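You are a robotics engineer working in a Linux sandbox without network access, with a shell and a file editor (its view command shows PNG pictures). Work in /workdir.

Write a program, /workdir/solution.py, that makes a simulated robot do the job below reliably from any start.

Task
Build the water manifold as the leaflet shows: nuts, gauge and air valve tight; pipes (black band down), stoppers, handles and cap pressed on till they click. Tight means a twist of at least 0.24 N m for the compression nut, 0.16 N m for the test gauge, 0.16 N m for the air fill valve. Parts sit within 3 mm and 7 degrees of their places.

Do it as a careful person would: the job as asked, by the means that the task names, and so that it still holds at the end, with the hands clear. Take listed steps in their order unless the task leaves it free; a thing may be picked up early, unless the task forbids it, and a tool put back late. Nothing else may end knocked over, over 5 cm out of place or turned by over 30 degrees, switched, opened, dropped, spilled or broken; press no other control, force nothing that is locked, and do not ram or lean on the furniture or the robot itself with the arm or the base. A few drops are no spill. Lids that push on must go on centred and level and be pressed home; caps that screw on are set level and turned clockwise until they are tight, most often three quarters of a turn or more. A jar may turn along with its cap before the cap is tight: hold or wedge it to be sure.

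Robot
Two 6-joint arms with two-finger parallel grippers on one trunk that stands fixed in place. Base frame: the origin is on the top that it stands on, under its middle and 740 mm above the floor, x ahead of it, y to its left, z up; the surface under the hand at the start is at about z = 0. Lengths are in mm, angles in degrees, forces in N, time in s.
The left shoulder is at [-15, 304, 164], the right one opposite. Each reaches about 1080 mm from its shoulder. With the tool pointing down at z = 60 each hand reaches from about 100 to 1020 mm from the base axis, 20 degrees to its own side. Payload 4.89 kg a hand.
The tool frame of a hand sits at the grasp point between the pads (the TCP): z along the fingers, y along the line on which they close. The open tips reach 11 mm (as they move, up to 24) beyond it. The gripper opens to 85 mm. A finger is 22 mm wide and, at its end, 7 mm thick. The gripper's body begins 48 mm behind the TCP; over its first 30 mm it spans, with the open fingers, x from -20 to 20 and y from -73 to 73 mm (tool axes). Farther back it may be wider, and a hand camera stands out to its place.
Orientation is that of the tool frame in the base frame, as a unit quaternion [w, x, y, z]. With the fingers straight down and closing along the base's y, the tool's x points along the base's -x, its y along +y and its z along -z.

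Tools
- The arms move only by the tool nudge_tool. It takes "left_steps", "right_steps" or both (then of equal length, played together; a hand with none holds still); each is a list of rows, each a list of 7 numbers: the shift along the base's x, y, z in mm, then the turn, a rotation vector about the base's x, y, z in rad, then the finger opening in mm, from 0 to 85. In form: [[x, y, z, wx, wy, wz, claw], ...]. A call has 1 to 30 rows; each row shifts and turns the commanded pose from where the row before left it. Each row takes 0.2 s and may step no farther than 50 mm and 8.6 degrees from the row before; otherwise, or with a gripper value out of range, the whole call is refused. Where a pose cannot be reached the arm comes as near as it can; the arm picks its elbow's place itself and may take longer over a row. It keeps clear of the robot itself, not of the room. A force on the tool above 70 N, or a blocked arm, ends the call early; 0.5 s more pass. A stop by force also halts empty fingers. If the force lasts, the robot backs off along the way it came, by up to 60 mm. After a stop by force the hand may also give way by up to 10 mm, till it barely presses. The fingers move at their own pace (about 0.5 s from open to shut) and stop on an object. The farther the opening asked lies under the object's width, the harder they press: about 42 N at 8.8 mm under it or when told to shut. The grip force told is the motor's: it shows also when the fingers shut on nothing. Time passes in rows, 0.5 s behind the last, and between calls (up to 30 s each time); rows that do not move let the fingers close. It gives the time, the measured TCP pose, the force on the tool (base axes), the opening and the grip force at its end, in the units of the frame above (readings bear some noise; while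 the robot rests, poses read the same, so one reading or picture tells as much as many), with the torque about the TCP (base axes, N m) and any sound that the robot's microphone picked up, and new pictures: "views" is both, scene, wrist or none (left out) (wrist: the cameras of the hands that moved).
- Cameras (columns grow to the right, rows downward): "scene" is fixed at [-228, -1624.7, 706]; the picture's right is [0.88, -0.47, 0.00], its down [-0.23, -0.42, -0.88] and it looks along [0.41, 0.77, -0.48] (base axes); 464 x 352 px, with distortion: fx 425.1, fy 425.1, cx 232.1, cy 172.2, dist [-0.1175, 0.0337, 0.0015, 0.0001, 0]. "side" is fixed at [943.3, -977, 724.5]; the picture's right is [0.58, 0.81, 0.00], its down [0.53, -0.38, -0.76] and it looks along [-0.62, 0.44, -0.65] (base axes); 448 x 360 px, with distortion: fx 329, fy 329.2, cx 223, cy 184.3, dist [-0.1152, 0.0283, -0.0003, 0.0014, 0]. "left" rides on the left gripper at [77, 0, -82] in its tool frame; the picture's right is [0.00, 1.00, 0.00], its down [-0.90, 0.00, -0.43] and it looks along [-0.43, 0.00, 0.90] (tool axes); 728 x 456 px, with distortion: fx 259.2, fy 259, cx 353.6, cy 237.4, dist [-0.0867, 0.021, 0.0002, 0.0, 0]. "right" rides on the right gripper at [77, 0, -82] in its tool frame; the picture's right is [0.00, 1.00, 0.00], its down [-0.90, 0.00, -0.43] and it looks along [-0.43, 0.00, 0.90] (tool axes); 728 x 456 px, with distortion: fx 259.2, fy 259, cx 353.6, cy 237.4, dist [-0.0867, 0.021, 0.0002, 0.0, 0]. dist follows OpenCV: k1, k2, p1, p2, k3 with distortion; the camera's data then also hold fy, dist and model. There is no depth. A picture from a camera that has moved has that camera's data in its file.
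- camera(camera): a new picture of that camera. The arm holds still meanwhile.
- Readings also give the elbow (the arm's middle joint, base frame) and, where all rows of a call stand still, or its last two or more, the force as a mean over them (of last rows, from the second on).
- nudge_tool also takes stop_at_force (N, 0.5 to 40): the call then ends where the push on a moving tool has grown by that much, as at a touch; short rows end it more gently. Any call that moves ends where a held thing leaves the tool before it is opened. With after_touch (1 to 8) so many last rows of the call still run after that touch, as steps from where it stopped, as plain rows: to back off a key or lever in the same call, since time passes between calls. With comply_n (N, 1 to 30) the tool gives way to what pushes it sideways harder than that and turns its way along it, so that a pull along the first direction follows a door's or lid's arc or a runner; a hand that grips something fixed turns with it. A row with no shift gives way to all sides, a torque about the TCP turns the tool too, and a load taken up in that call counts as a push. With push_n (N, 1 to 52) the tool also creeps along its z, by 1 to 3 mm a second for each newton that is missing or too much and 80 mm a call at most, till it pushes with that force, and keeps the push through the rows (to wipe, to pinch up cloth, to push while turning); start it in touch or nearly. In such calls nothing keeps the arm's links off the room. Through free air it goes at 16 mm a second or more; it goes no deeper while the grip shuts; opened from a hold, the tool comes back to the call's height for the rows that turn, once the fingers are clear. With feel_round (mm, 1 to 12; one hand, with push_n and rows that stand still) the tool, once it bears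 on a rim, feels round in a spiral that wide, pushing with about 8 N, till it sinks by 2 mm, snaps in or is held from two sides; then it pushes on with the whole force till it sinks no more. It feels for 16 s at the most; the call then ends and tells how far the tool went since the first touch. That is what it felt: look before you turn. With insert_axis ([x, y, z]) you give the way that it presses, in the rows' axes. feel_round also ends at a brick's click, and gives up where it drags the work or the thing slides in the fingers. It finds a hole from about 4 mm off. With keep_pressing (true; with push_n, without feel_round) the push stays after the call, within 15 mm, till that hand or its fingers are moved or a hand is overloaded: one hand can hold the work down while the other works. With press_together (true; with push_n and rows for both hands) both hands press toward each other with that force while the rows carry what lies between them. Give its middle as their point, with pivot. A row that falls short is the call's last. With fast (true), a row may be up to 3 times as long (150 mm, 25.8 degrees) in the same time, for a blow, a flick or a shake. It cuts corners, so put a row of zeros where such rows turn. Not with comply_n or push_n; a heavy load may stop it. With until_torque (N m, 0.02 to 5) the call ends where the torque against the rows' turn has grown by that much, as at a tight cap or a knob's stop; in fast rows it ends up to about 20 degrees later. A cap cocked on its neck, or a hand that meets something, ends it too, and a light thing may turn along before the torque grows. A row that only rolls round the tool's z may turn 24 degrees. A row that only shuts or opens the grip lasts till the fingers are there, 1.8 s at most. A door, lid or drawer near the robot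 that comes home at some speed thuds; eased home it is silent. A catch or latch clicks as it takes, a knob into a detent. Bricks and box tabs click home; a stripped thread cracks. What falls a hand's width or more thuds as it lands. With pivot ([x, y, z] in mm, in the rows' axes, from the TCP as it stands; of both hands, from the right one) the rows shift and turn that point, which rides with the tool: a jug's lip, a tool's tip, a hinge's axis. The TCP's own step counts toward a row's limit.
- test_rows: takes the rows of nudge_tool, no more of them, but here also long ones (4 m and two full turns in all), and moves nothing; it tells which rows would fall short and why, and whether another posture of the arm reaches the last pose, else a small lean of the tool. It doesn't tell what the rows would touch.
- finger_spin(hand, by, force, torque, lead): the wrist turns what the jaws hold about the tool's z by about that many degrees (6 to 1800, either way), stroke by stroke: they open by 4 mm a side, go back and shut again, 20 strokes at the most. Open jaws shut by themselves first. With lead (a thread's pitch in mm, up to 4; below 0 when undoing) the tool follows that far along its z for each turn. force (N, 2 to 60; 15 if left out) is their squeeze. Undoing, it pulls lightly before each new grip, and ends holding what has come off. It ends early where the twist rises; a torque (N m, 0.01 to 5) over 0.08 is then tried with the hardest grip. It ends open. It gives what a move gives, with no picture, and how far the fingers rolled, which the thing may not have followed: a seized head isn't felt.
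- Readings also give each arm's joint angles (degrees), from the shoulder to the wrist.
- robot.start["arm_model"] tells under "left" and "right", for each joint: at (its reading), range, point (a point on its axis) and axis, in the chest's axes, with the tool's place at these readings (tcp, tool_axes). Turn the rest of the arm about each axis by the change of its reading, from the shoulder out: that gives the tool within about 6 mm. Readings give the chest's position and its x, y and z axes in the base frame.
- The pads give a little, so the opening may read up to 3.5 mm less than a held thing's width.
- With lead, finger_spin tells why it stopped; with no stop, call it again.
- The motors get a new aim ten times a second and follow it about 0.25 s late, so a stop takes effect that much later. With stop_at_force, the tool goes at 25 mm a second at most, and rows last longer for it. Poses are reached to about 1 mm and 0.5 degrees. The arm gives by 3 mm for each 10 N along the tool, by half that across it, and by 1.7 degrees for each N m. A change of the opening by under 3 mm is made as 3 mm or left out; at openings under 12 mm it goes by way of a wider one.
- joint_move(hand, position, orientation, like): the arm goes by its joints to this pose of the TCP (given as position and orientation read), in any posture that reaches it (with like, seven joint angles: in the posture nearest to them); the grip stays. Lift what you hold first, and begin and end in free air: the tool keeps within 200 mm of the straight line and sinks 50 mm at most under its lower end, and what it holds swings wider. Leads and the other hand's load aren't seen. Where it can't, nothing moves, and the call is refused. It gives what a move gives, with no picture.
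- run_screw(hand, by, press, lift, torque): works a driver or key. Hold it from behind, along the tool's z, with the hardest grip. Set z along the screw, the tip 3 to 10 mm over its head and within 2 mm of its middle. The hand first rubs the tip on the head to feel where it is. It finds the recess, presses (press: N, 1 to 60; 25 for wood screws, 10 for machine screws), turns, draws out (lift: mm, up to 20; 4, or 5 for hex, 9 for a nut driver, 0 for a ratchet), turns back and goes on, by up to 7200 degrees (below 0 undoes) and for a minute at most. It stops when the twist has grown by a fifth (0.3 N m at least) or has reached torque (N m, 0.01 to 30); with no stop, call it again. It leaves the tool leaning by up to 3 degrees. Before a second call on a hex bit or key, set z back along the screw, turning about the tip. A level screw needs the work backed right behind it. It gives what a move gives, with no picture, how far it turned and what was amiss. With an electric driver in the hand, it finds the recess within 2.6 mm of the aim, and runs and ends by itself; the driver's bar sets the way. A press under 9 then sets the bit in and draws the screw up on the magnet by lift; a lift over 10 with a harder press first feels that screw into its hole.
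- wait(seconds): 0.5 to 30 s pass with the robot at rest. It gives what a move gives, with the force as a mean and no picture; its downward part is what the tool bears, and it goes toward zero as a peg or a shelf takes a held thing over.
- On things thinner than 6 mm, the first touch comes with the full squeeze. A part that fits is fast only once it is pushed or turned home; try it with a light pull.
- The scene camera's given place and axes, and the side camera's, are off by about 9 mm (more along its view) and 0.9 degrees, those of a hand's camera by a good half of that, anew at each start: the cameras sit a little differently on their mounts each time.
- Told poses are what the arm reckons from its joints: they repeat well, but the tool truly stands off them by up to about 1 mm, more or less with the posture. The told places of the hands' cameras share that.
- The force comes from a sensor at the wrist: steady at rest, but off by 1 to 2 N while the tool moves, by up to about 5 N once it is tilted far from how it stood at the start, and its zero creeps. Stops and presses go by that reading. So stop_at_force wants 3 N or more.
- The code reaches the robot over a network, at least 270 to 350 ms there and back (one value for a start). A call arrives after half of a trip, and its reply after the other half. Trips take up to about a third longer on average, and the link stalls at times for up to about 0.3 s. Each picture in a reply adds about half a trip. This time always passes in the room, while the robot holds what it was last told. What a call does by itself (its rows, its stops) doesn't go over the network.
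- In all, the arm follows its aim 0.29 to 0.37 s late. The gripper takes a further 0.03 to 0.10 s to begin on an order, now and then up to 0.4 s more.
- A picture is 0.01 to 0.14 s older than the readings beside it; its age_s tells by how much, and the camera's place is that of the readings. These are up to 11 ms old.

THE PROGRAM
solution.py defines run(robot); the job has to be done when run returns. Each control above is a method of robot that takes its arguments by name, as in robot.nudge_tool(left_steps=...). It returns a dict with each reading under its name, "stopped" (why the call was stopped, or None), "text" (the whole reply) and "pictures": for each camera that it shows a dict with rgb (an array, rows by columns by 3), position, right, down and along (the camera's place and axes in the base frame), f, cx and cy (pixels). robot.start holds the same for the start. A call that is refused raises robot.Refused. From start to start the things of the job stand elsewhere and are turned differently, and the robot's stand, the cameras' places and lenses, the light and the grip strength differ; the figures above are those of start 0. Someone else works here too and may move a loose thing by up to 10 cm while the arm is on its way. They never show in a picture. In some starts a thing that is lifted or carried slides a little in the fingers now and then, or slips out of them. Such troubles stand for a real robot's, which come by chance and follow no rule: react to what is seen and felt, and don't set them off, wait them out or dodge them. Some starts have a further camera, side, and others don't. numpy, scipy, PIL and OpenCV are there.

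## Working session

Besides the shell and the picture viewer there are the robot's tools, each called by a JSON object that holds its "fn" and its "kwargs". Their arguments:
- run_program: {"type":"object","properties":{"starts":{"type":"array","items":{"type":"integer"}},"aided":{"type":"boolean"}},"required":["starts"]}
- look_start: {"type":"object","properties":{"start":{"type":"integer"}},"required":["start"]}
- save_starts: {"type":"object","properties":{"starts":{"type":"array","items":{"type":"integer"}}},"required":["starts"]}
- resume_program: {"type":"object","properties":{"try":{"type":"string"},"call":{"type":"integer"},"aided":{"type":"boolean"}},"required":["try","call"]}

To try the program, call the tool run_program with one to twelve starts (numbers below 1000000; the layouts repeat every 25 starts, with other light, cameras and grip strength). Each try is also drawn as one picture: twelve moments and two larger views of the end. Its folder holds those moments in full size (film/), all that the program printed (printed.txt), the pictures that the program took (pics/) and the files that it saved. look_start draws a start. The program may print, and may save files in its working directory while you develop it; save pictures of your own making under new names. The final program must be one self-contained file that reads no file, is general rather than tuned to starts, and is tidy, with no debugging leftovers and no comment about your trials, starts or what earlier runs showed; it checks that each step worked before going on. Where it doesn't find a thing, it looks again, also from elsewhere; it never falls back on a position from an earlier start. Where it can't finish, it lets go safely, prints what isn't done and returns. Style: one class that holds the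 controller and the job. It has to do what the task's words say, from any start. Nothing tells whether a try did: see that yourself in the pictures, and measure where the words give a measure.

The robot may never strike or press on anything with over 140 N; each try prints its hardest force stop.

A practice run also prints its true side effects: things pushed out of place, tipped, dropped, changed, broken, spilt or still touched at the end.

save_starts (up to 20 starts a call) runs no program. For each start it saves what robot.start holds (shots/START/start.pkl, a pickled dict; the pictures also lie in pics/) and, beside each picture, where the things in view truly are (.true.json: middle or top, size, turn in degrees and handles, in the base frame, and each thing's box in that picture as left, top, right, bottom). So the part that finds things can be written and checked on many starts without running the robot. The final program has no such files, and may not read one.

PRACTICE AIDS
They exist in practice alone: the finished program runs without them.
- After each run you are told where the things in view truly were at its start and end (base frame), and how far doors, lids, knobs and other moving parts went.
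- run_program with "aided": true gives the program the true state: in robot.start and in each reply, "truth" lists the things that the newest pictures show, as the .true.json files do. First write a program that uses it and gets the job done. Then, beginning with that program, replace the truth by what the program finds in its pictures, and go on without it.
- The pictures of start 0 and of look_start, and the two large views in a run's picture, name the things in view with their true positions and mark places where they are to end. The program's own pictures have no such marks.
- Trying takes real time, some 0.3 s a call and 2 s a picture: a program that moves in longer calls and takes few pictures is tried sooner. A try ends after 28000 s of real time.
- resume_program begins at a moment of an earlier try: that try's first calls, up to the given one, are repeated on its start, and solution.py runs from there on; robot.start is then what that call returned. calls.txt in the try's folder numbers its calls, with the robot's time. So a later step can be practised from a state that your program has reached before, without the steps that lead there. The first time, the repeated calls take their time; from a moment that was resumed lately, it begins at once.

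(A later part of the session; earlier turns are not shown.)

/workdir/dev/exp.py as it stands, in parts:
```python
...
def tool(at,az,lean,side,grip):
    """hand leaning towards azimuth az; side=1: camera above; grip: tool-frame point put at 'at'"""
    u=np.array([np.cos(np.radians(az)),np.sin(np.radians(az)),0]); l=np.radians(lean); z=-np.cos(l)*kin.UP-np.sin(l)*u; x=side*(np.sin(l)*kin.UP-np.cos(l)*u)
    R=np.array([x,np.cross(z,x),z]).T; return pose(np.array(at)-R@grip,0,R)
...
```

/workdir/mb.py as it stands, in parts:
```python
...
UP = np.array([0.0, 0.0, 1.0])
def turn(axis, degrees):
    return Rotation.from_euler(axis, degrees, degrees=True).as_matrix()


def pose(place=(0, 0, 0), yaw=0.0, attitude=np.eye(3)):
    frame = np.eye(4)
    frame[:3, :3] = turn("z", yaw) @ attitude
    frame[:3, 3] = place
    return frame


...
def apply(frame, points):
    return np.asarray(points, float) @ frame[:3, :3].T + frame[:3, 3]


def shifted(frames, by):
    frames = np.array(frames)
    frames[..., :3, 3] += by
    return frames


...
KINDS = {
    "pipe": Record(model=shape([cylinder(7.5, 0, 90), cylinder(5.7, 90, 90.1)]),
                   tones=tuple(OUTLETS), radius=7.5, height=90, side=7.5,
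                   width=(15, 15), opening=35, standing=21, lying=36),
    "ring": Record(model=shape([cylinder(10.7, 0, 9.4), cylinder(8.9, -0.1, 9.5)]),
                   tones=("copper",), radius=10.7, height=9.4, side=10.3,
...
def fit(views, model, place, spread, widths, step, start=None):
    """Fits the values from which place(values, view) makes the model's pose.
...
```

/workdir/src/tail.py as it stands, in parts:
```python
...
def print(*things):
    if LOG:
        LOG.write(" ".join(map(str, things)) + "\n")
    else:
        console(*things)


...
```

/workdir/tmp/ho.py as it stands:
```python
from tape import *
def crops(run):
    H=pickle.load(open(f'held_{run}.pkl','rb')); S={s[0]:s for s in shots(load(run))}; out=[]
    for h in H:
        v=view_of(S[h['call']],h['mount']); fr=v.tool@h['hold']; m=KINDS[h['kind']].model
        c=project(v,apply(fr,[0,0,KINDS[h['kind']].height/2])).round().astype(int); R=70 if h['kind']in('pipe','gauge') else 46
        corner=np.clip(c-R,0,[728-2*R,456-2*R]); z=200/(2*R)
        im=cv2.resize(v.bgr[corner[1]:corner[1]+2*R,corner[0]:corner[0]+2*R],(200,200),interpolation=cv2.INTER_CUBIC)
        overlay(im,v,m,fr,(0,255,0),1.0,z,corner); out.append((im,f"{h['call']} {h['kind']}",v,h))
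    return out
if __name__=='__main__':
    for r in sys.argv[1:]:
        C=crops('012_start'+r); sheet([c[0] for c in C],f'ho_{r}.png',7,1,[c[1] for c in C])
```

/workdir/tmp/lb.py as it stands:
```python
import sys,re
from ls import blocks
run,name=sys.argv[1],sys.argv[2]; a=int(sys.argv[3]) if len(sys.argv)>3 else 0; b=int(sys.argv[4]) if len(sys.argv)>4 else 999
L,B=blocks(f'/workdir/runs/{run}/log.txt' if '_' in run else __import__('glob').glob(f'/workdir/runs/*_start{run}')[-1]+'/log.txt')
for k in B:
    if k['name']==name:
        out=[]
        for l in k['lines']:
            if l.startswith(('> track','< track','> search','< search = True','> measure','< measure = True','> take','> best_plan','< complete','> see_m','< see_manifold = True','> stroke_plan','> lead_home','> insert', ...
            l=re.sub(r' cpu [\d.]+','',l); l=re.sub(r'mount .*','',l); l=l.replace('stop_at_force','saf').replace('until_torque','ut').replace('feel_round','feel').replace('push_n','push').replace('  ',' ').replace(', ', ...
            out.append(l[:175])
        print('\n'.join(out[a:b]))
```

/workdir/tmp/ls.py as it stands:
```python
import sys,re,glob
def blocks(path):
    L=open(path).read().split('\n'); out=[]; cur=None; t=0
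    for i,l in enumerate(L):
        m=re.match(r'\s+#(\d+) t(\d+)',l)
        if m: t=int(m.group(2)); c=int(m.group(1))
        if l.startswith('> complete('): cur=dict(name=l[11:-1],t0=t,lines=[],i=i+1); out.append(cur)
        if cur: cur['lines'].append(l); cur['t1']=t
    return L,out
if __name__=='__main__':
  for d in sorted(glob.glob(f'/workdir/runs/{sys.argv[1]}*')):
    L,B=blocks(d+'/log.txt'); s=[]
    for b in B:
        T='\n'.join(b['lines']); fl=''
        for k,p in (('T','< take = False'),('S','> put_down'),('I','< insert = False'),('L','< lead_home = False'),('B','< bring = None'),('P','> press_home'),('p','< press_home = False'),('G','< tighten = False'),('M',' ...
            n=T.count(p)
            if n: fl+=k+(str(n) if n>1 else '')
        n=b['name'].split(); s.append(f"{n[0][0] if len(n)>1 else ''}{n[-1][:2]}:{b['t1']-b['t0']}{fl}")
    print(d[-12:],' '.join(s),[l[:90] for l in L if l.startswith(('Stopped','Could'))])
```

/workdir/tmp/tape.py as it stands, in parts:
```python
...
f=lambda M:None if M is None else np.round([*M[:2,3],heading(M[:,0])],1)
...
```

View /workdir/tmp/ho_220.png

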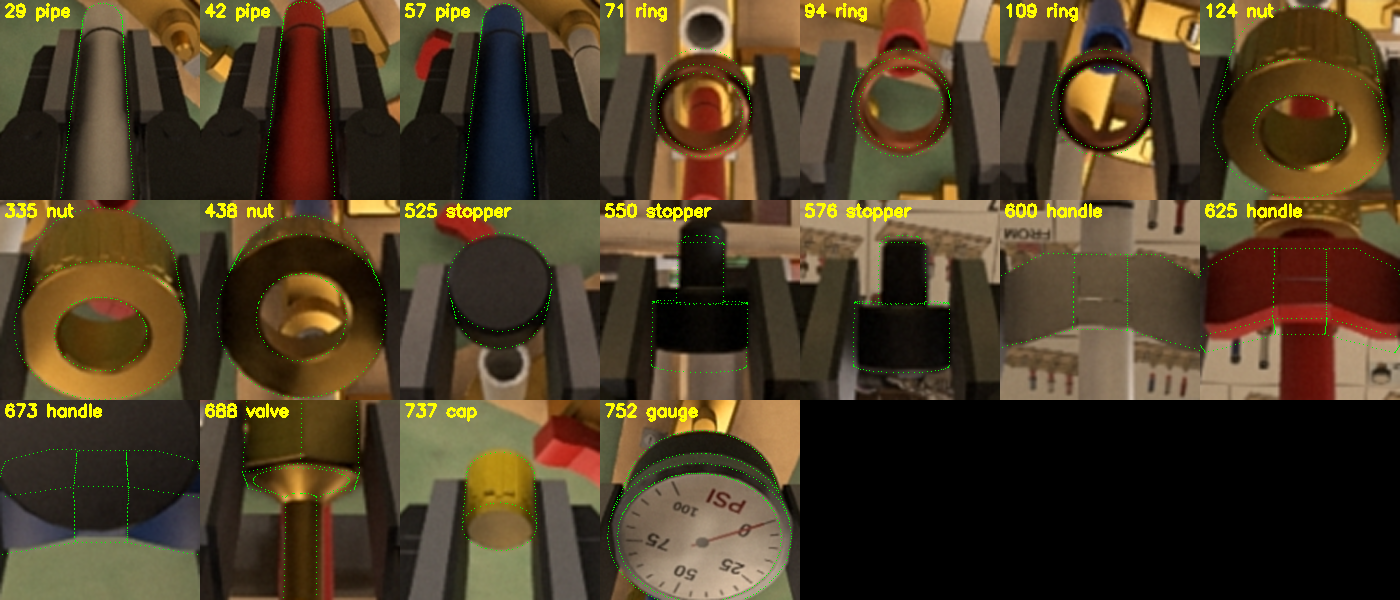

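View /workdir/tmp/ho_219.png

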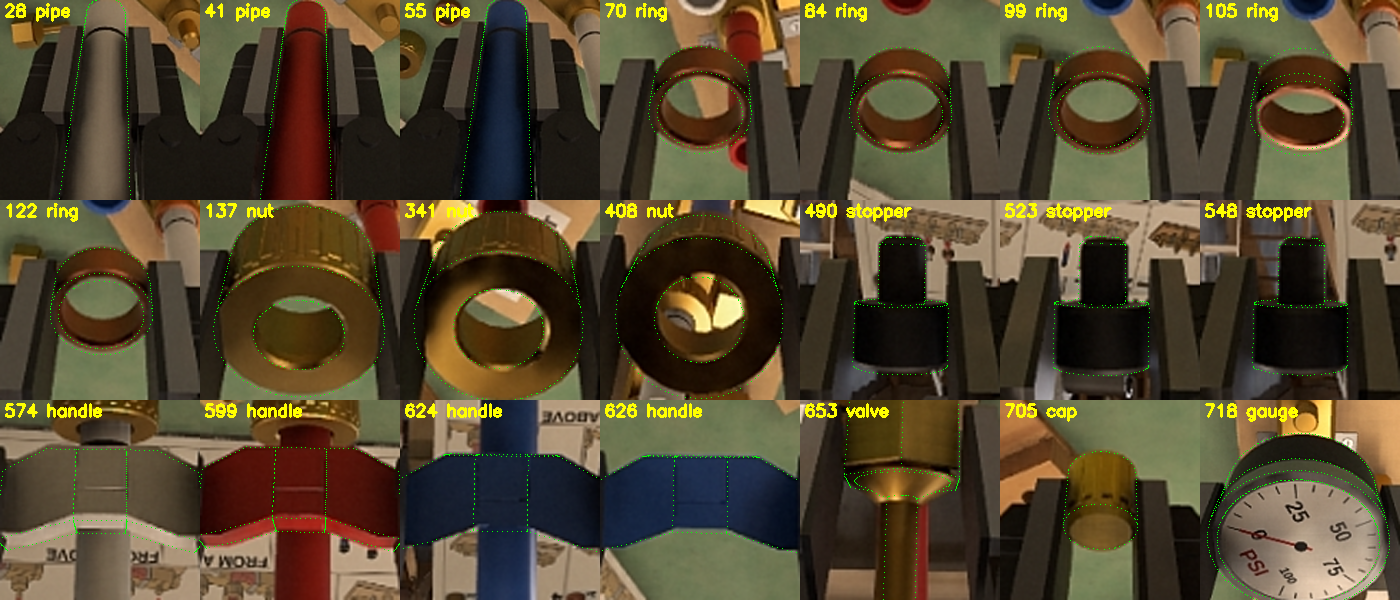

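View /workdir/tmp/ho_223.png

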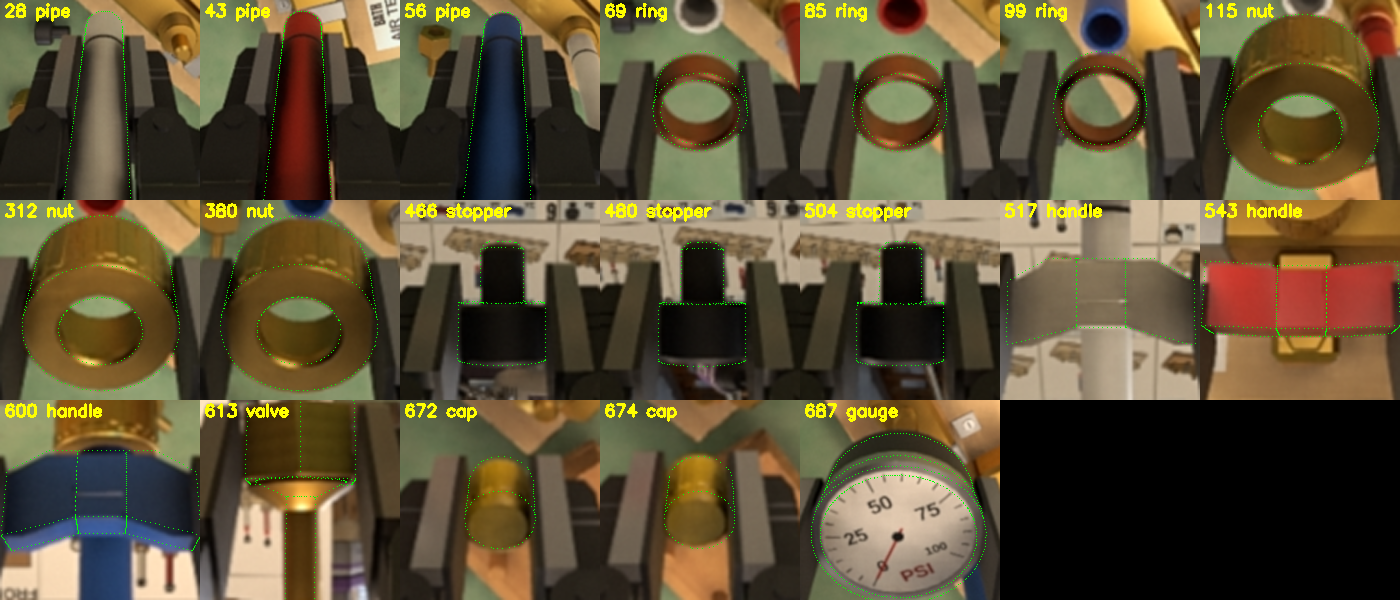

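```bash
cd /workdir/tmp; OMP_NUM_THREADS=1 python3 lb.py 219 "blue ring" | cut -c1-150 | head -48; OMP_NUM_THREADS=1 python3 lb.py 220 "red stopper" | cut -c1-150 | tail -9
```

```text
< best_plan = plan right direct=True cost=1.8 w=(20 21.5) copper ring standing [ 392.6 -233.2] dir 2 r164 s1.39 tool [392.5 -233.2 26.9] y30 t2
  #91 t200 r 7r g28 [394.2 -231.8 86.3] y30 t2 28.4 F [0.0 1.3 -0.3] Tz 0.0
  #92 t202 r 1r g34 [394.2 -232.0 87.2] y30 t2 34.4 F [0.4 1.2 0.2] Tz -0.01
  #93 picture
 measured copper ring standing [ 392.3 -233.9] dir -1 r175 s1.38
  #94 t204 r 1r g34 [394.0 -233.2 77.1] y30 t2 34.4 F [-0.2 0.7 -0.3] Tz 0.0
  #95 t207 r 11r g34 saf=8 [392.9 -233.9 27.3] y30 t2 34.4 F [-0.5 0.5 0.3] Tz 0.0
  #96 t209 r 1r g0 [392.9 -233.9 27.4] y30 t2 21.6 F [-0.4 0.7 0.3] Tz 0.0
  #97 t210 r 2r g0 [392.6 -233.9 52.6] y30 t2 21.6 F [-0.3 0.5 -0.8] Tz -0.02
  #98 t212 r 6r g0 [286.9 -104.8 230.9] y60 t2 21.6 F [0.8 -0.2 -0.3] Tz -0.01
  #99 picture
 manifold [273.7 -39.8 0.0 y-89.8] 
  #100 t214 r 1r g0 [286.9 -104.6 191.9] y60 t2 21.6 F [-0.1 0.5 0.3] Tz 0.01
< bring = [286.6 -104.3 185.4 y-119.8]
  #101 t216 r 9r g0 saf=4 [287.4 -104.3 185.3] y60 t2 21.6 F [0.6 0.5 0.1] Tz 0.0 STOP stopped in row 6 (right hand): the force on the tool changed by
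  #102 t222 r 1r g0 push=8 feel=3 [286.7 -104.8 178.8] y61 t2 20.4 F [0.6 1.1 1.2] Tz -0.01 STOP stopped in row 1 (right hand): it sank and bears agai
< lead_home = False
  #103 t223 r 2r g0 [286.4 -104.8 230.5] y60 t2 20.4 F [0.0 0.6 -0.4] Tz -0.01
  #104 t224 r 1r g0 [286.5 -104.8 230.2] y60 t2 20.4 F [-0.1 0.7 0.0] Tz -0.01
  #105 picture
 manifold [273.5 -39.7 0.0 y-89.9] 
  #106 t226 r 1r g0 [286.2 -104.4 191.2] y60 t2 20.4 F [0.8 1.2 0.5] Tz -0.01
< bring = [286.4 -104.2 185.4 y-119.9]
  #107 t229 r 9r g0 saf=4 [286.8 -104.0 182.1] y60 t2 20.4 F [-0.3 0.0 0.3] Tz 0.0 STOP stopped in row 8 (right hand): the force on the tool changed b
  #108 t235 r 1r g0 push=8 feel=5 [286.1 -105.3 178.1] y59 t1 20.4 F [1.1 2.1 0.6] Tz -0.01 STOP stopped in row 1 (right hand): it sank and bears agai
< lead_home = False
  #109 t236 r 2r g0 [285.6 -104.6 230.9] y60 t2 20.4 F [0.1 0.9 -1.1] Tz -0.01
> put_down()
  #110 t240 r 8r g0 [419.3 174.6 72.7] y-240 t2 20.4 F [-0.9 0.7 -0.7] Tz 0.0
  #111 t242 r 1r g0 [419.7 174.9 38.2] y-240 t2 20.4 F [-0.6 0.5 -0.1] Tz 0.0
  #112 t244 r 6r g0 saf=3.5 [419.7 174.8 28.8] y-240 t2 20.4 F [-0.3 0.4 0.7] Tz 0.0 STOP stopped in row 6 (right hand): the force on the tool changed
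  #113 t246 r 1r g34 [419.7 174.8 28.8] y-240 t2 34.0 F [-0.3 0.4 0.1] Tz -0.01
  #114 t247 r 1r g34 [419.7 176.0 72.7] y-240 t2 34.0 F [0.2 0.8 -1.1] Tz -0.01
< insert = False
< best_plan = plan right direct=True cost=1.7 w=(20 21.5) copper ring standing [420. 175.] dir 89 r175 s1.38 tool [420.0 174.9 26.9] y-240 t2
  #115 t249 r 1r g34 [418.8 176.6 87.1] y-240 t2 34.0 F [-0.9 1.2 -0.5] Tz -0.01
  #116 picture
 measured copper ring standing [420.3 174.1] dir 2 r175 s1.38
  #117 t251 r 1r g34 [419.2 175.8 76.8] y-240 t2 34.0 F [0.5 0.3 -0.7] Tz -0.01
  #118 t254 r 11r g34 saf=8 [420.3 174.5 27.4] y-240 t2 34.0 F [0.2 0.8 0.7] Tz 0.0
  #119 t256 r 1r g0 [420.2 174.5 27.5] y-240 t2 20.4 F [0.0 1.3 0.8] Tz 0.0
  #120 t257 r 2r g0 [420.2 174.6 52.6] y-240 t2 20.4 F [-0.1 1.0 -0.5] Tz 0.0
  #121 t260 r 9r g0 [286.2 -103.3 230.9] y60 t2 20.4 F [-0.1 1.3 0.1] Tz 0.01
  #122 picture
 manifold [273.3 -40.0 0.0 y-89.9] 
  #123 t262 r 1r g0 [286.5 -103.8 191.7] y60 t2 20.4 F [0.0 0.8 0.0] Tz 0.01
  #124 t263 r 1r g0 [286.5 -103.8 192.0] y60 t2 20.4 F [-0.2 1.0 0.4] Tz 0.01
< bring = [286.2 -104.6 185.5 y-119.9]
 manifold [275.0 -90.4 0.0 y-88.6] 
  #551 t1188 r 1r g0 [276.3 -9.0 189.7] y-59 t-55 20.5 F [0.3 1.5 -3.3] Tz -0.19
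< bring = [276.3 -9.3 183.9 y121.4]
  #552 t1202 r 1r g0 push=50 feel=3 [276.8 -6.8 163.1] y-60 t-65 20.5 F [0.5 1.7 -2.2] Tz -0.22 HEARD snap STOP stopped in row 1 (right hand): it sank
< lead_home = True
  #553 t1204 r 1r g28 [276.8 -6.8 163.1] y-60 t-65 28.5 F [0.0 1.9 -3.7] Tz -0.19
  #554 t1205 r 2r g28 [276.4 -9.7 228.7] y-59 t-55 28.5 F [0.2 1.5 -3.7] Tz -0.2
< insert = True
Done: red stopper.
```

```bash
cd /workdir/tmp; cat > hf.py <<'E'
from ho import *
def slide(hold,kind,values):
    c=apply(hold,KINDS[kind].height/2*UP)
    return pose(c+[values[0],0,values[1]],0,turn('y',values[2]))@shifted(hold,-c)
def held_fit(v,kind,hold):
    m=KINDS[kind].model; place=lambda t,_: v.tool@slide(hold,kind,t)
    base=fit([v],m,place,(.4,.4,1),(2,1.5),1)
    fits=[]
    for a in range(0,360,60):
        st=np.array([4*np.cos(np.radians(a)),4*np.sin(np.radians(a)),0])
        fits.append(fit([v],m,place,(3,3,4),(6,4,3,2,1.5),1,st))
    fits.append(fit([v],m,place,(3,3,4),(6,4,3,2,1.5),1))
    return base,max(fits,key=lambda f:f[1]),fits[-1]
if __name__=='__main__':
  for r in '212 217 219 220 223 227'.split():
    for im,name,v,h in crops('012_start'+r):
        t=time.time(); (b,bq),(x,q),(y,yq)=held_fit(v,h['kind'],h['hold'])
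        fr=v.tool@h['hold']; d=(v.tool@slide(h['hold'],h['kind'],x)-fr)[:3,3]
        if q-bq>0.08 or bq<0.4 or norm(x[:2])>1.5: print(r,name,f'base {bq:.2f} best {q:.2f}',x.round(1),'foot',d.round(1),f'single {yq:.2f}',y.round(1),f'{time.time()-t:.1f}s')
E
OMP_NUM_THREADS=1 python3 hf.py
```

```text
212 71 ring base 0.83 best 0.88 [-1.4  1.6 -1. ] foot [ 1.  -1.  -1.6] single 0.88 [-1.4  1.6 -1. ] 0.0s
212 87 ring base 0.84 best 0.87 [-1.3  1.6 -2.6] foot [ 1.1 -1.  -1.6] single 0.87 [-1.3  1.6 -2.6] 0.0s
212 101 ring base 0.60 best 0.62 [-1.6  1.9 -1. ] foot [-1.  -1.8 -1.4] single 0.61 [-1.6  1.8 -1. ] 0.0s
212 388 nut base 0.70 best 0.80 [-0.5  0.2 -1.7] foot [ 0.6 -0.1 -0.4] single 0.80 [-0.5  0.2 -1.7] 0.1s
212 501 stopper base 0.50 best 0.69 [-2.4  3.7 -2.9] foot [ 5.1  0.  -0.1] single 0.68 [-2.4  3.6 -2.9] 0.0s
212 548 stopper base 0.59 best 0.79 [-2.6  2.7 -3.2] foot [ 4.3 -1.1  0.6] single 0.79 [-2.6  2.7 -3.2] 0.0s
212 567 handle base 0.29 best 0.59 [-2.4  7.2 14.1] foot [ 3.8 -0.  -4.2] single 0.30 [ 0.1  1.1 -0.5] 0.1s
212 625 handle base 0.14 best 0.15 [-0.4 -0.3  2.1] foot [-0.   0.   0.3] single 0.14 [-0.3 -0.3  2. ] 0.0s
212 652 valve base 0.38 best 0.44 [-1.8  4.   0.9] foot [-3.5 -0.1 -2.2] single 0.40 [ 1.3 -1.4 -4.8] 0.0s
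212 654 valve base 0.48 best 0.53 [ 2.4 -2.2 -6.7] foot [ 0.3 -0.2  0.9] single 0.51 [ 2.4 -2.1 -6.7] 0.0s
212 706 cap base 0.51 best 0.60 [-1.1  0.8 -1.7] foot [ 0.7  0.8 -1. ] single 0.60 [-1.1  0.8 -1.7] 0.0s
217 49 pipe base 0.18 best 0.24 [1.3 0.9 1.6] foot [-1.8 -1.8 -0.9] single 0.24 [1.3 0.9 1.6] 0.0s
217 90 ring base 0.41 best 0.55 [-0.8  1.2  4. ] foot [ 0.3  0.3 -1.2] single 0.55 [-0.9  1.3  3.6] 0.0s
217 122 ring base 0.48 best 0.65 [-1.9  3.2 -2.1] foot [ 0.  -2.8 -2.6] single 0.65 [-1.9  3.2 -2.1] 0.0s
217 137 nut base 0.51 best 0.77 [-0.5  2.9 -0.2] foot [ 0.1 -0.4 -2.9] single 0.77 [-0.5  2.8 -0.2] 0.1s
217 335 nut base 0.59 best 0.71 [ 1.2 -1.7 -0.5] foot [-0.8  0.8  1.7] single 0.71 [ 1.2 -1.7 -0.5] 0.1s
217 658 stopper base 0.52 best 0.72 [-0.8  3.1 -4.7] foot [-0.   3.6 -2. ] single 0.56 [ 0.8 -0.5 -2.4] 0.0s
217 672 stopper base 0.56 best 0.69 [-4.5  7.3  1.1] foot [-8.   2.  -0.5] single 0.68 [-4.5  7.3  1.2] 0.0s
219 28 pipe base 0.36 best 0.37 [-0.3 -0.2 -0.5] foot [0.5 0.5 0.2] single 0.37 [-0.3 -0.2 -0.5] 0.0s
219 41 pipe base 0.80 best 0.80 [-0.9  1.4 -1.6] foot [ 1.5  1.5 -1.4] single 0.80 [-0.9  1.4 -1.6] 0.0s
219 70 ring base 0.75 best 0.80 [-1.3  2.   0.1] foot [ 0.3  1.1 -2.1] single 0.80 [-1.3  2.   0.1] 0.0s
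219 84 ring base 0.79 best 0.81 [-1.4  1.6  0.2] foot [ 1.2  0.7 -1.7] single 0.81 [-1.4  1.6  0.2] 0.0s
219 99 ring base 0.69 best 0.88 [-4.3  5.4  2.1] foot [ 2.   3.5 -5.5] single 0.82 [-1.9  1.5 -0.1] 0.0s
219 105 ring base 0.29 best 0.84 [-3.8  4.  11.2] foot [ 1.4  2.4 -4.1] single 0.82 [-3.8  4.  11.2] 0.0s
219 122 ring base 0.83 best 0.83 [-3.1  5.6 -0.3] foot [ 1.5  2.6 -5.7] single 0.70 [0.4 0.  5.5] 0.0s
219 137 nut base 0.71 best 0.80 [ 0.1  0.6 -1.1] foot [ 0.   0.1 -0.6] single 0.67 [0.1 0.5 0.8] 0.1s
219 523 stopper base 0.68 best 0.74 [-3.4  4.2 -1.8] foot [5.6 1.6 0.3] single 0.74 [-3.4  4.2 -1.8] 0.0s
219 548 stopper base 0.78 best 0.83 [-2.6  3.6 -1.7] foot [ 4.7 -1.2  0.1] single 0.83 [-2.6  3.6 -1.7] 0.0s
219 574 handle base 0.38 best 0.61 [-1.7  5.7 10.9] foot [ 2.8  0.  -3.5] single 0.41 [0.6 0.8 1. ] 0.1s
219 653 valve base 0.42 best 0.53 [ 3.8 -2.9  0.2] foot [-0.1  4.8  0.3] single 0.53 [ 3.8 -2.9  0.2] 0.1s
219 705 cap base 0.80 best 0.96 [ 1.6 -2.5  7.9] foot [ 1.6 -2.6  2.2] single 0.90 [ 0.4 -0.6 -5.9] 0.0s
219 718 gauge base 0.49 best 0.53 [-1.4  1.3 -0.2] foot [-0.   1.4 -1.3] single 0.53 [-1.4  1.3 -0.2] 0.1s
220 29 pipe base 0.19 best 0.27 [1.6 1.2 2. ] foot [-2.3 -2.3 -1.1] single 0.27 [1.6 1.2 2. ] 0.0s
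220 42 pipe base 0.60 best 0.73 [0.4 0.7 0.5] foot [-0.4 -0.7 -0.7] single 0.68 [0.4 0.7 0.5] 0.0s
220 71 ring base 0.31 best 0.65 [-2.1  1.1  2.2] foot [-0.   1.7 -1.5] single 0.50 [-2.1  1.3 -4.1] 0.0s
220 94 ring base 0.63 best 0.67 [-0.6  1.4  0.7] foot [-0.   0.  -1.5] single 0.66 [-0.8  1.6  0.6] 0.0s
220 124 nut base 0.32 best 0.35 [-1.1  1.  -1.3] foot [-0.   1.3 -1.1] single 0.35 [-1.1  1.  -1.3] 0.1s
220 438 nut base 0.49 best 0.56 [-1.2  1.7  0.4] foot [-0.   0.4 -2. ] single 0.56 [-1.2  1.7  0.4] 0.1s
220 525 stopper base 0.70 best 0.99 [-1.7  1.3 -3.3] foot [-0.7  0.4 -2.1] single 0.99 [-1.7  1.3 -3.3] 0.0s
220 550 stopper base 0.06 best 0.54 [ 1.5  3.6 -0.8] foot [ 1.2 -1.9 -3.3] single 0.50 [ 1.4  3.6 -1.5] 0.0s
220 576 stopper base 0.39 best 0.60 [-3.4  3.9 -2.5] foot [5.7 0.1 0.6] single 0.54 [-3.6  4.2 -1.9] 0.0s
220 600 handle base 0.22 best 0.21 [ 0.2  0.3 -0.1] foot [ 0.2  0.  -0.3] single 0.21 [ 0.1  0.4 -0.1] 0.0s
220 625 handle base 0.19 best 0.33 [-0.2  4.4 -1.1] foot [ 2.9  0.1 -3.5] single 0.25 [ 8.4 -8.3 11.2] 0.1s
220 673 handle base 0.14 best 0.18 [0.4 1.  3. ] foot [ 0.9  0.  -1. ] single 0.17 [0.2 1.3 3.4] 0.1s
220 688 valve base 0.32 best 0.45 [ 2.3 -0.1  3.1] foot [-0.1  3.1 -1.2] single 0.40 [ 1.4 -1.6 -5.4] 0.1s
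220 737 cap base 0.73 best 0.86 [ 0.2  0.2 -5.8] foot [-0.5 -0.3 -0.3] single 0.86 [ 0.2  0.2 -5.8] 0.0s
223 28 pipe base 0.38 best 0.39 [ 0.2 -0.4  0.3] foot [-0.3 -0.3  0.4] single 0.39 [ 0.2 -0.4  0.3] 0.0s
223 69 ring base 0.50 best 0.52 [-1.6  1.6 -1.5] foot [ 1.2  1.2 -1.6] single 0.50 [-1.6  1.5 -1.7] 0.0s
223 85 ring base 0.51 best 0.67 [-1.7  1.7 -0.8] foot [ 1.2  1.2 -1.8] single 0.63 [-1.7  1.9 -1.8] 0.0s
223 99 ring base 0.85 best 0.92 [-3.9  5.6 -1. ] foot [ 1.4  2.3 -6.2] single 0.83 [-1.4  1.5 -2.7] 0.0s
223 115 nut base 0.60 best 0.72 [-0.9  1.6 -1.3] foot [ 0.5  1.  -1.6] single 0.61 [-1.   1.5  0.7] 0.0s
223 466 stopper base 0.41 best 0.84 [-3.5  4.5 -1.9] foot [6.2 0.  0.3] single 0.84 [-3.5  4.5 -1.9] 0.0s
223 504 stopper base 0.43 best 0.59 [-3.9  5.9  1.5] foot [ 6.5 -1.7 -0.2] single 0.58 [-3.9  5.8  0.9] 0.0s
223 517 handle base 0.31 best 0.41 [ 0.1 -0.7  1.3] foot [-0.9 -0.   0.3] single 0.33 [-0.6  0.4  1.1] 0.0s
223 543 handle base 0.40 best 0.51 [ 2.6 -5.   5.7] foot [-0.7  0.   5.4] single 0.40 [-0.1 -0.1 -0. ] 0.1s
223 600 handle base 0.29 best 0.31 [-1.  -0.1 -0.1] foot [0.8 0.  0.6] single 0.30 [-1.  -0.1 -0.1] 0.1s
223 613 valve base 0.41 best 0.54 [-2.   1.5  1.2] foot [2.  0.  0.4] single 0.54 [-2.   1.5  1.2] 0.1s
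223 672 cap base 0.52 best 0.74 [-1.6  1.2  1.8] foot [ 0.9  1.  -1.3] single 0.74 [-1.6  1.3  1.8] 0.0s
223 687 gauge base 0.63 best 0.76 [ 0.5  1.7 -0.1] foot [-0.2 -0.4 -1.6] single 0.75 [ 0.5  1.7 -0.1] 0.1s
227 71 ring base 0.60 best 0.78 [-1.1  2.2 -1.2] foot [ 0.8  0.8 -2.2] single 0.71 [-0.1  0.6  5.9] 0.0s
227 85 ring base 0.59 best 0.76 [-2.1  1.4  0. ] foot [ 1.   1.8 -1.5] single 0.75 [-2.1  1.4  0. ] 0.0s
227 473 nut base 0.77 best 0.86 [ 1.3 -0.2  2.7] foot [-1.2  0.7  0.9] single 0.83 [ 1.4 -0.4  2.4] 0.0s
227 571 stopper base 0.71 best 1.00 [-1.1  1.1 -3.4] foot [ 0.2 -0.5 -1.5] single 1.00 [-1.1  1.1 -3.4] 0.0s
227 585 stopper base 0.65 best 0.68 [-3.2  5.4 -0.3] foot [ 6.1 -1.5 -0.5] single 0.61 [-0.3  0.7 -3.1] 0.0s
227 605 stopper base 0.82 best 1.00 [-1.6  4.3  3.8] foot [ 0.1 -2.8 -4.2] single 1.00 [ 1.3 -1.   3.1] 0.0s
227 636 handle base 0.41 best 0.57 [ 1.6 -1.6  3.2] foot [-2.7  0.7  0. ] single 0.36 [-1.   2.3  2.4] 0.1s
227 662 handle base 0.55 best 0.60 [-2.7  7.8 13.8] foot [ 4.2 -1.  -4.6] single 0.58 [0.7 0.5 0.5] 0.1s
227 776 cap base 0.82 best 0.91 [-1.7  2.2  8.2] foot [ 0.3  0.5 -2.1] single 0.86 [-0.8  1.4 -0.3] 0.0s
227 778 cap base 0.86 best 0.93 [-1.9  2.1  8.6] foot [ 0.3  0.7 -2.1] single 0.87 [-0.9  1.1 -0.8] 0.0s
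```

```bash
cd /workdir/runs; grep -n -B4 "held thing left" 01[0-2]*/log.txt | grep "#" | cut -c1-210 | sed 's/F \[.*Tz [-0-9.]*//; s/stop_at_force/saf/' | head -60
```

```text
012_start220/log.txt-223-   #84 t186 r 2r g0  -> [121.6 -266.7 53.8] yaw 60 tilt 22 gap 21.7 
012_start220/log.txt:227:   #85 t188 r 12r g0  -> [194.2 -202.3 133.5] yaw 79 tilt 21 gap 0.0  STOP stopped in row 4 (right hand): the held thing left the tool; the commanded pose is
012_start220/log.txt-1137-   #660 t1487 r 2r g0  -> [129.2 -133.8 60.0] yaw -99 tilt -13 gap 40.9 
012_start220/log.txt:1141:   #661 t1488 r 13r g0  -> [132.4 -134.3 60.7] yaw -97 tilt -13 gap 0.0  STOP stopped in row 1 (right hand): the held thing left the tool; the commanded pos
012_start223/log.txt-1155-   #656 t1478 l 16r g18 until_torque=0.22 -> [288.2 39.1 88.9] yaw 27 tilt 20 gap 24.0  STOP stopped in row 15 (left hand): the torque grew by the amount as
012_start223/log.txt-1156-   #657 t1480 l 1r g33  -> [289.0 40.0 88.9] yaw 28 tilt 20 gap 32.9 
012_start223/log.txt-1157-   #658 t1483 l 13r g33  -> [290.5 36.5 89.5] yaw -229 tilt 20 gap 32.9 
012_start223/log.txt-1158-   #659 t1484 l 1r g0  -> [291.4 37.3 89.1] yaw -229 tilt 20 gap 25.9 
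012_start223/log.txt:1159:   #660 t1490 l 30r g0 until_torque=0.55 -> [289.6 33.6 91.5] yaw -253 tilt 21 gap 0.0  STOP stopped in row 21 (left hand): the held thing left the tool; the
012_start227/log.txt-1018-   #637 t1416 r 1r g0  -> [211.8 -117.6 86.3] yaw -14 tilt -45 gap 42.0 
012_start227/log.txt:1021:   #638 t1422 r 1r g0 push_n=50 feel_round=3 -> [209.1 -117.5 43.0] yaw -14 tilt -54 gap 24.0  HEARD snap STOP stopped in row 1 (right hand): the held thing l
012_start227/log.txt-1255-   #760 t1753 r 30r g0 until_torque=0.55 -> [303.2 -11.8 89.8] yaw -235 tilt 20 gap 23.3 
012_start227/log.txt-1256-   #761 t1756 r 1r g33  -> [303.2 -11.9 89.8] yaw -235 tilt 20 gap 33.6 
012_start227/log.txt-1257-   #762 t1758 r 5r g33  -> [303.6 -8.6 89.8] yaw -199 tilt 20 gap 33.6 
012_start227/log.txt-1258-   #763 t1759 r 1r g0  -> [304.1 -7.3 90.5] yaw -199 tilt 20 gap 25.2 
012_start227/log.txt:1259:   #764 t1762 r 30r g0 until_torque=0.55 -> [305.6 -10.0 91.4] yaw -209 tilt 20 gap 0.0  STOP stopped in row 9 (right hand): the held thing left the tool; th
```

```bash
cd /workdir/tmp; OMP_NUM_THREADS=1 python3 lb.py 223 "blue stopper" | cut -c1-170 | head -32; OMP_NUM_THREADS=1 python3 lb.py 220 "red ring" | cut -c1-170 | sed -n 7,24p; grep -n "gap 0.0\|gap 0\.[0-9]" ../runs/012*/log.txt | grep -v "^.*g0 *push_n=52" | cut -c1-150 | head -40
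```

```text
< best_plan = plan right direct=True cost=8.2 w=(20 21.5) black stopper lying [408.3 304. ] dir -105 r404 s1.25 tool [404.9 291.9 28.2] y-105 t35
  #485 t1021 r 21r g28 [395.8 258.3 77.2] y-106 t35 28.1 F [-0.5 1.3 -0.2] Tz -0.07
  #486 t1023 r 1r g34 [396.0 258.3 77.2] y-106 t35 34.0 F [-0.8 1.3 0.1] Tz -0.08
  #487 picture
 measured black stopper lying [405.2 292.8] dir 71 r183 s1.16
  #488 t1024 r 1r g34 [396.4 266.7 69.8] y-109 t35 34.0 F [-0.2 1.0 0.2] Tz -0.04
  #489 t1028 r 11r g34 saf=8 [406.1 294.7 28.3] y-109 t35 34.0 F [-0.9 1.6 -0.1] Tz -0.11
  #490 t1029 r 1r g0 [406.0 294.6 28.4] y-109 t35 20.8 F [-0.4 1.5 0.7] Tz -0.09
  #491 t1030 r 2r g0 [406.0 294.6 53.3] y-109 t35 20.8 F [-0.4 1.9 -0.4] Tz -0.11
< bring = None
> put_down()
  #492 t1034 r 12r g0 [130.6 127.1 73.5] y-100 t35 20.8 F [0.1 1.6 0.1] Tz -0.02
  #493 t1036 r 1r g0 [130.9 126.7 38.7] y-100 t35 20.8 F [-0.2 1.4 0.1] Tz -0.02
  #494 t1038 r 6r g0 saf=3.5 [130.8 126.9 28.8] y-100 t35 20.8 F [-0.3 1.5 2.7] Tz -0.04
  #495 t1039 r 1r g34 [130.9 126.7 27.5] y-100 t35 34.4 F [-0.1 1.6 0.5] Tz -0.05
  #496 t1040 r 1r g34 [130.0 127.2 72.4] y-100 t35 34.4 F [-0.2 1.2 -0.4] Tz -0.05
< insert = False
< best_plan = plan right direct=True cost=9.6 w=(20 21.5) black stopper lying [130. 125.] dir 80 r183 s1.16 tool [132.2 137.4 28.2] y80 t35
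  #497 t1048 r 27r g34 [138.7 171.0 76.3] y80 t35 34.4 F [0.3 -1.5 0.9] Tz 0.02
  #498 picture
 measured black stopper lying [128.4 124.6] dir 79 r184 s1.20
  #499 t1050 r 1r g34 [136.1 165.6 69.3] y79 t35 34.4 F [0.9 -1.3 1.1] Tz -0.06
  #500 t1053 r 11r g34 saf=8 [130.6 136.5 28.3] y79 t35 34.4 F [1.0 -1.1 1.1] Tz -0.06
  #501 t1055 r 1r g0 [130.6 136.6 28.3] y79 t35 20.4 F [0.5 -1.1 0.9] Tz -0.03
  #502 t1056 r 2r g0 [130.4 136.4 53.3] y79 t35 20.4 F [-0.1 -1.1 0.6] Tz 0.01
  #503 t1061 r 20r g0 [271.7 -150.7 228.6] y-15 t-55 20.4 F [0.9 2.6 1.8] Tz -0.27
  #504 picture
 manifold [276.6 -89.5 0.0 y-89.7] 
  #505 t1063 r 1r g0 [271.7 -149.9 190.0] y-15 t-55 20.4 F [0.9 1.8 1.6] Tz -0.18
< bring = [271.8 -149.9 183.7 y165.3]
  #506 t1075 r 1r g0 push=50 feel=3 [272.0 -149.9 161.8] y-16 t-65 20.4 F [-0.1 1.9 1.9] Tz -0.18 HEARD snap STOP stopped in row 1 (right hand): it sank and bears again o
< lead_home = True
  #81 t180 r 1r g34 [131.2 -249.6 75.0] y60 t22 34.4 F [-0.1 1.0 -0.6] Tz 0.04
  #82 t183 r 11r g34 saf=8 [121.4 -266.6 28.9] y60 t22 34.4 F [-0.4 1.0 0.0] Tz 0.05
  #83 t185 r 1r g0 [121.3 -266.5 29.0] y60 t22 21.7 F [-0.6 1.5 0.2] Tz 0.08
  #84 t186 r 2r g0 [121.6 -266.7 53.8] y60 t22 21.7 F [-0.4 1.1 -1.0] Tz 0.02
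  #85 t188 r 12r g0 [194.2 -202.3 133.5] y79 t21 0.0 F [-0.1 1.3 -0.7] Tz -0.02 STOP stopped in row 4 (right hand): the held thing left the tool; the commanded pose is no
< bring = None
< insert = False
< best_plan = plan right direct=True cost=3.9 w=(20 21.5) copper ring standing [ 232.3 -476.8] dir 0 r291 s1.35 tool [234.1 -476.3 28.9] y15 t22
  #86 t191 r 8r g0 [255.9 -470.4 84.6] y15 t22 0.0 F [-0.2 0.4 0.1] Tz 0.04
  #87 t193 r 1r g34 [255.8 -470.4 84.6] y15 t22 34.1 F [-0.3 0.5 0.4] Tz 0.05
  #88 picture
 measured copper ring standing [ 232.3 -478.4] dir 0 r178 s1.31
  #89 t195 r 1r g34 [252.0 -472.8 75.4] y15 t22 34.1 F [-0.2 0.1 0.8] Tz 0.02
  #90 t198 r 11r g34 saf=8 [234.6 -477.5 29.2] y15 t22 34.1 F [-0.2 0.2 0.5] Tz 0.05
  #91 t199 r 1r g0 [234.7 -477.5 29.3] y15 t22 22.0 F [-0.3 0.3 0.8] Tz 0.05
  #92 t201 r 2r g0 [235.0 -477.7 54.5] y15 t22 22.0 F [-0.4 0.5 -0.1] Tz 0.04
  #93 t205 r 13r g0 [291.1 -23.6 232.6] y16 t21 22.0 F [-0.3 0.1 0.4] Tz 0.02
  #94 picture
../runs/012_start212/log.txt:836:   #521 t1229 r 13r g0  -> [238.0 -73.8 250.5] yaw -59 tilt 0 gap 0.0 F [-0.2, 0.2, -1.0] Tz -0.02
../runs/012_start212/log.txt:843:   #523 t1231 r 1r g0  -> [239.0 -74.2 215.2] yaw -59 tilt 0 gap 0.0 F [0.2, 0.3, -0.3] Tz -0.03
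../runs/012_start212/log.txt:844:   #524 t1234 r 9r g0 stop_at_force=5 -> [239.0 -74.1 196.4] yaw -59 tilt 0 gap 0.0 F [0.0, 0.2, 0.1] Tz -0.01 STOP s
../runs/012_start212/log.txt:846:   #526 t1238 r 2r g0  -> [238.4 -75.3 229.2] yaw -59 tilt 0 gap 0.0 F [0.4, 0.0, -1.4] Tz -0.04
../runs/012_start212/log.txt:856:   #527 t1248 r 30r g0  -> [307.4 33.7 116.9] yaw -194 tilt 2 gap 0.0 F [0.0, 0.1, -1.3] Tz -0.03
../runs/012_start212/log.txt:857:   #528 t1249 r 1r g0  -> [306.6 33.3 87.5] yaw -194 tilt 2 gap 0.0 F [0.1, -0.1, -0.4] Tz -0.01
../runs/012_start212/log.txt:909:   #553 t1320 r 15r g0  -> [240.5 -204.2 250.3] yaw -89 tilt 0 gap 0.0 F [0.5, -0.2, -0.7] Tz -0.01
../runs/012_start212/log.txt:916:   #555 t1322 r 1r g0  -> [240.0 -205.6 214.7] yaw -89 tilt 0 gap 0.0 F [-0.1, -0.1, -0.6] Tz -0.03
../runs/012_start212/log.txt:917:   #556 t1325 r 9r g0 stop_at_force=5 -> [240.2 -205.6 196.4] yaw -89 tilt 0 gap 0.0 F [-0.4, 0.7, 0.8] Tz -0.04 STOP
../runs/012_start212/log.txt:919:   #558 t1329 r 2r g0  -> [238.7 -205.7 230.6] yaw -89 tilt 0 gap 0.0 F [-0.7, 0.0, -1.7] Tz -0.06
../runs/012_start212/log.txt:929:   #559 t1334 r 17r g0  -> [230.4 -378.8 58.1] yaw -4 tilt 55 gap 0.0 F [-0.9, -1.0, -1.6] Tz -0.13
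../runs/012_start212/log.txt:996:   #587 t1420 r 2r g0  -> [192.5 -75.4 148.4] yaw 1 tilt -20 gap 0.0 F [-0.2, 0.3, -0.4] Tz -0.06
../runs/012_start212/log.txt:1003:   #589 t1422 r 1r g0  -> [191.4 -78.1 113.7] yaw 1 tilt -20 gap 0.0 F [-0.3, 0.1, -0.1] Tz -0.02
../runs/012_start212/log.txt:1004:   #590 t1425 r 9r g0 stop_at_force=5 -> [191.6 -78.0 92.4] yaw 1 tilt -20 gap 0.0 F [-0.9, 0.1, 1.0] Tz 0.0 STOP st
../runs/012_start212/log.txt:1006:   #592 t1429 r 2r g0  -> [191.2 -78.4 128.6] yaw 1 tilt -20 gap 0.0 F [-0.4, 0.5, -1.4] Tz -0.05
../runs/012_start212/log.txt:1016:   #593 t1464 r 19r g0  -> [489.0 -420.5 85.4] yaw 19 tilt 2 gap 0.0 F [-0.3, 0.3, 0.3] Tz -0.01
../runs/012_start219/log.txt:819:   #496 t1046 r 15r g0  -> [284.9 -38.7 250.1] yaw -89 tilt -0 gap 0.0 F [0.0, 0.3, -0.2] Tz -0.01
../runs/012_start219/log.txt:826:   #498 t1048 r 1r g0  -> [285.4 -39.6 215.2] yaw -89 tilt -0 gap 0.0 F [0.7, 1.2, 0.1] Tz 0.0
../runs/012_start219/log.txt:827:   #499 t1050 r 1r g0  -> [285.6 -40.8 215.0] yaw -89 tilt 0 gap 0.0 F [-0.1, 0.5, -0.6] Tz 0.0
../runs/012_start219/log.txt:828:   #500 t1052 r 9r g0 stop_at_force=5 -> [286.0 -40.7 196.2] yaw -89 tilt 0 gap 0.0 F [-0.1, 1.4, 0.8] Tz 0.0 STOP st
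../runs/012_start219/log.txt:830:   #502 t1056 r 2r g0  -> [285.8 -40.7 229.4] yaw -89 tilt 0 gap 0.0 F [0.6, 1.0, -0.8] Tz -0.02
../runs/012_start219/log.txt:840:   #503 t1064 r 26r g0  -> [468.6 316.6 85.8] yaw -243 tilt 2 gap 0.0 F [0.8, -0.2, -0.2] Tz -0.01
../runs/012_start220/log.txt:227:   #85 t188 r 12r g0  -> [194.2 -202.3 133.5] yaw 79 tilt 21 gap 0.0 F [-0.1, 1.3, -0.7] Tz -0.02 STOP stopped in row
../runs/012_start220/log.txt:235:   #86 t191 r 8r g0  -> [255.9 -470.4 84.6] yaw 15 tilt 22 gap 0.0 F [-0.2, 0.4, 0.1] Tz 0.04
../runs/012_start220/log.txt:1141:   #661 t1488 r 13r g0  -> [132.4 -134.3 60.7] yaw -97 tilt -13 gap 0.0 F [0.1, -0.5, -1.9] Tz -0.02 STOP stopped in
../runs/012_start220/log.txt:1145:   #662 t1491 r 13r g0  -> [161.2 -134.4 255.1] yaw -0 tilt 0 gap 0.0 F [0.1, -1.2, -1.1] Tz -0.03
../runs/012_start223/log.txt:1159:   #660 t1490 l 30r g0 until_torque=0.55 -> [289.6 33.6 91.5] yaw -253 tilt 21 gap 0.0 F [-0.7, -2.2, 0.9] Tz 0.19 S
../runs/012_start227/log.txt:906:   #591 t1305 r 13r g0  -> [287.1 -69.9 250.4] yaw -74 tilt 0 gap 0.0 F [-0.8, 0.3, -0.4] Tz 0.05
../runs/012_start227/log.txt:913:   #593 t1307 r 1r g0  -> [287.6 -70.0 215.5] yaw -74 tilt 0 gap 0.0 F [0.1, 0.5, 0.6] Tz 0.08
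../runs/012_start227/log.txt:914:   #594 t1310 r 9r g0 stop_at_force=5 -> [287.4 -70.4 196.4] yaw -74 tilt 0 gap 0.0 F [-0.3, 0.3, 1.4] Tz 0.06 STOP s
../runs/012_start227/log.txt:916:   #596 t1314 r 2r g0  -> [287.4 -70.7 229.7] yaw -74 tilt 0 gap 0.0 F [-0.4, 0.9, -0.2] Tz 0.05
../runs/012_start227/log.txt:926:   #597 t1318 r 14r g0  -> [262.7 305.6 69.6] yaw 29 tilt -45 gap 0.0 F [-1.3, -0.4, -0.9] Tz 0.03
../runs/012_start227/log.txt:955:   #610 t1361 r 6r g0  -> [258.3 -196.4 250.4] yaw 77 tilt -0 gap 0.0 F [-0.8, 0.8, 0.1] Tz 0.06
../runs/012_start227/log.txt:962:   #612 t1363 r 1r g0  -> [257.7 -195.7 215.6] yaw 77 tilt 0 gap 0.0 F [-0.2, 0.8, 0.7] Tz 0.07
../runs/012_start227/log.txt:963:   #613 t1366 r 9r g0 stop_at_force=5 -> [257.7 -195.9 196.2] yaw 77 tilt -0 gap 0.0 F [-0.4, 0.3, 1.5] Tz 0.07 STOP 
../runs/012_start227/log.txt:965:   #615 t1370 r 2r g0  -> [256.8 -196.7 230.7] yaw 76 tilt 0 gap 0.0 F [-0.9, 0.6, -0.1] Tz 0.06
../runs/012_start227/log.txt:975:   #616 t1374 r 12r g0  -> [452.7 59.2 84.5] yaw -189 tilt 2 gap 0.0 F [-0.2, 0.3, 0.4] Tz 0.07
../runs/012_start227/log.txt:1259:   #764 t1762 r 30r g0 until_torque=0.55 -> [305.6 -10.0 91.4] yaw -209 tilt 20 gap 0.0 F [-0.6, -0.1, 0.7] Tz 0.06 
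```

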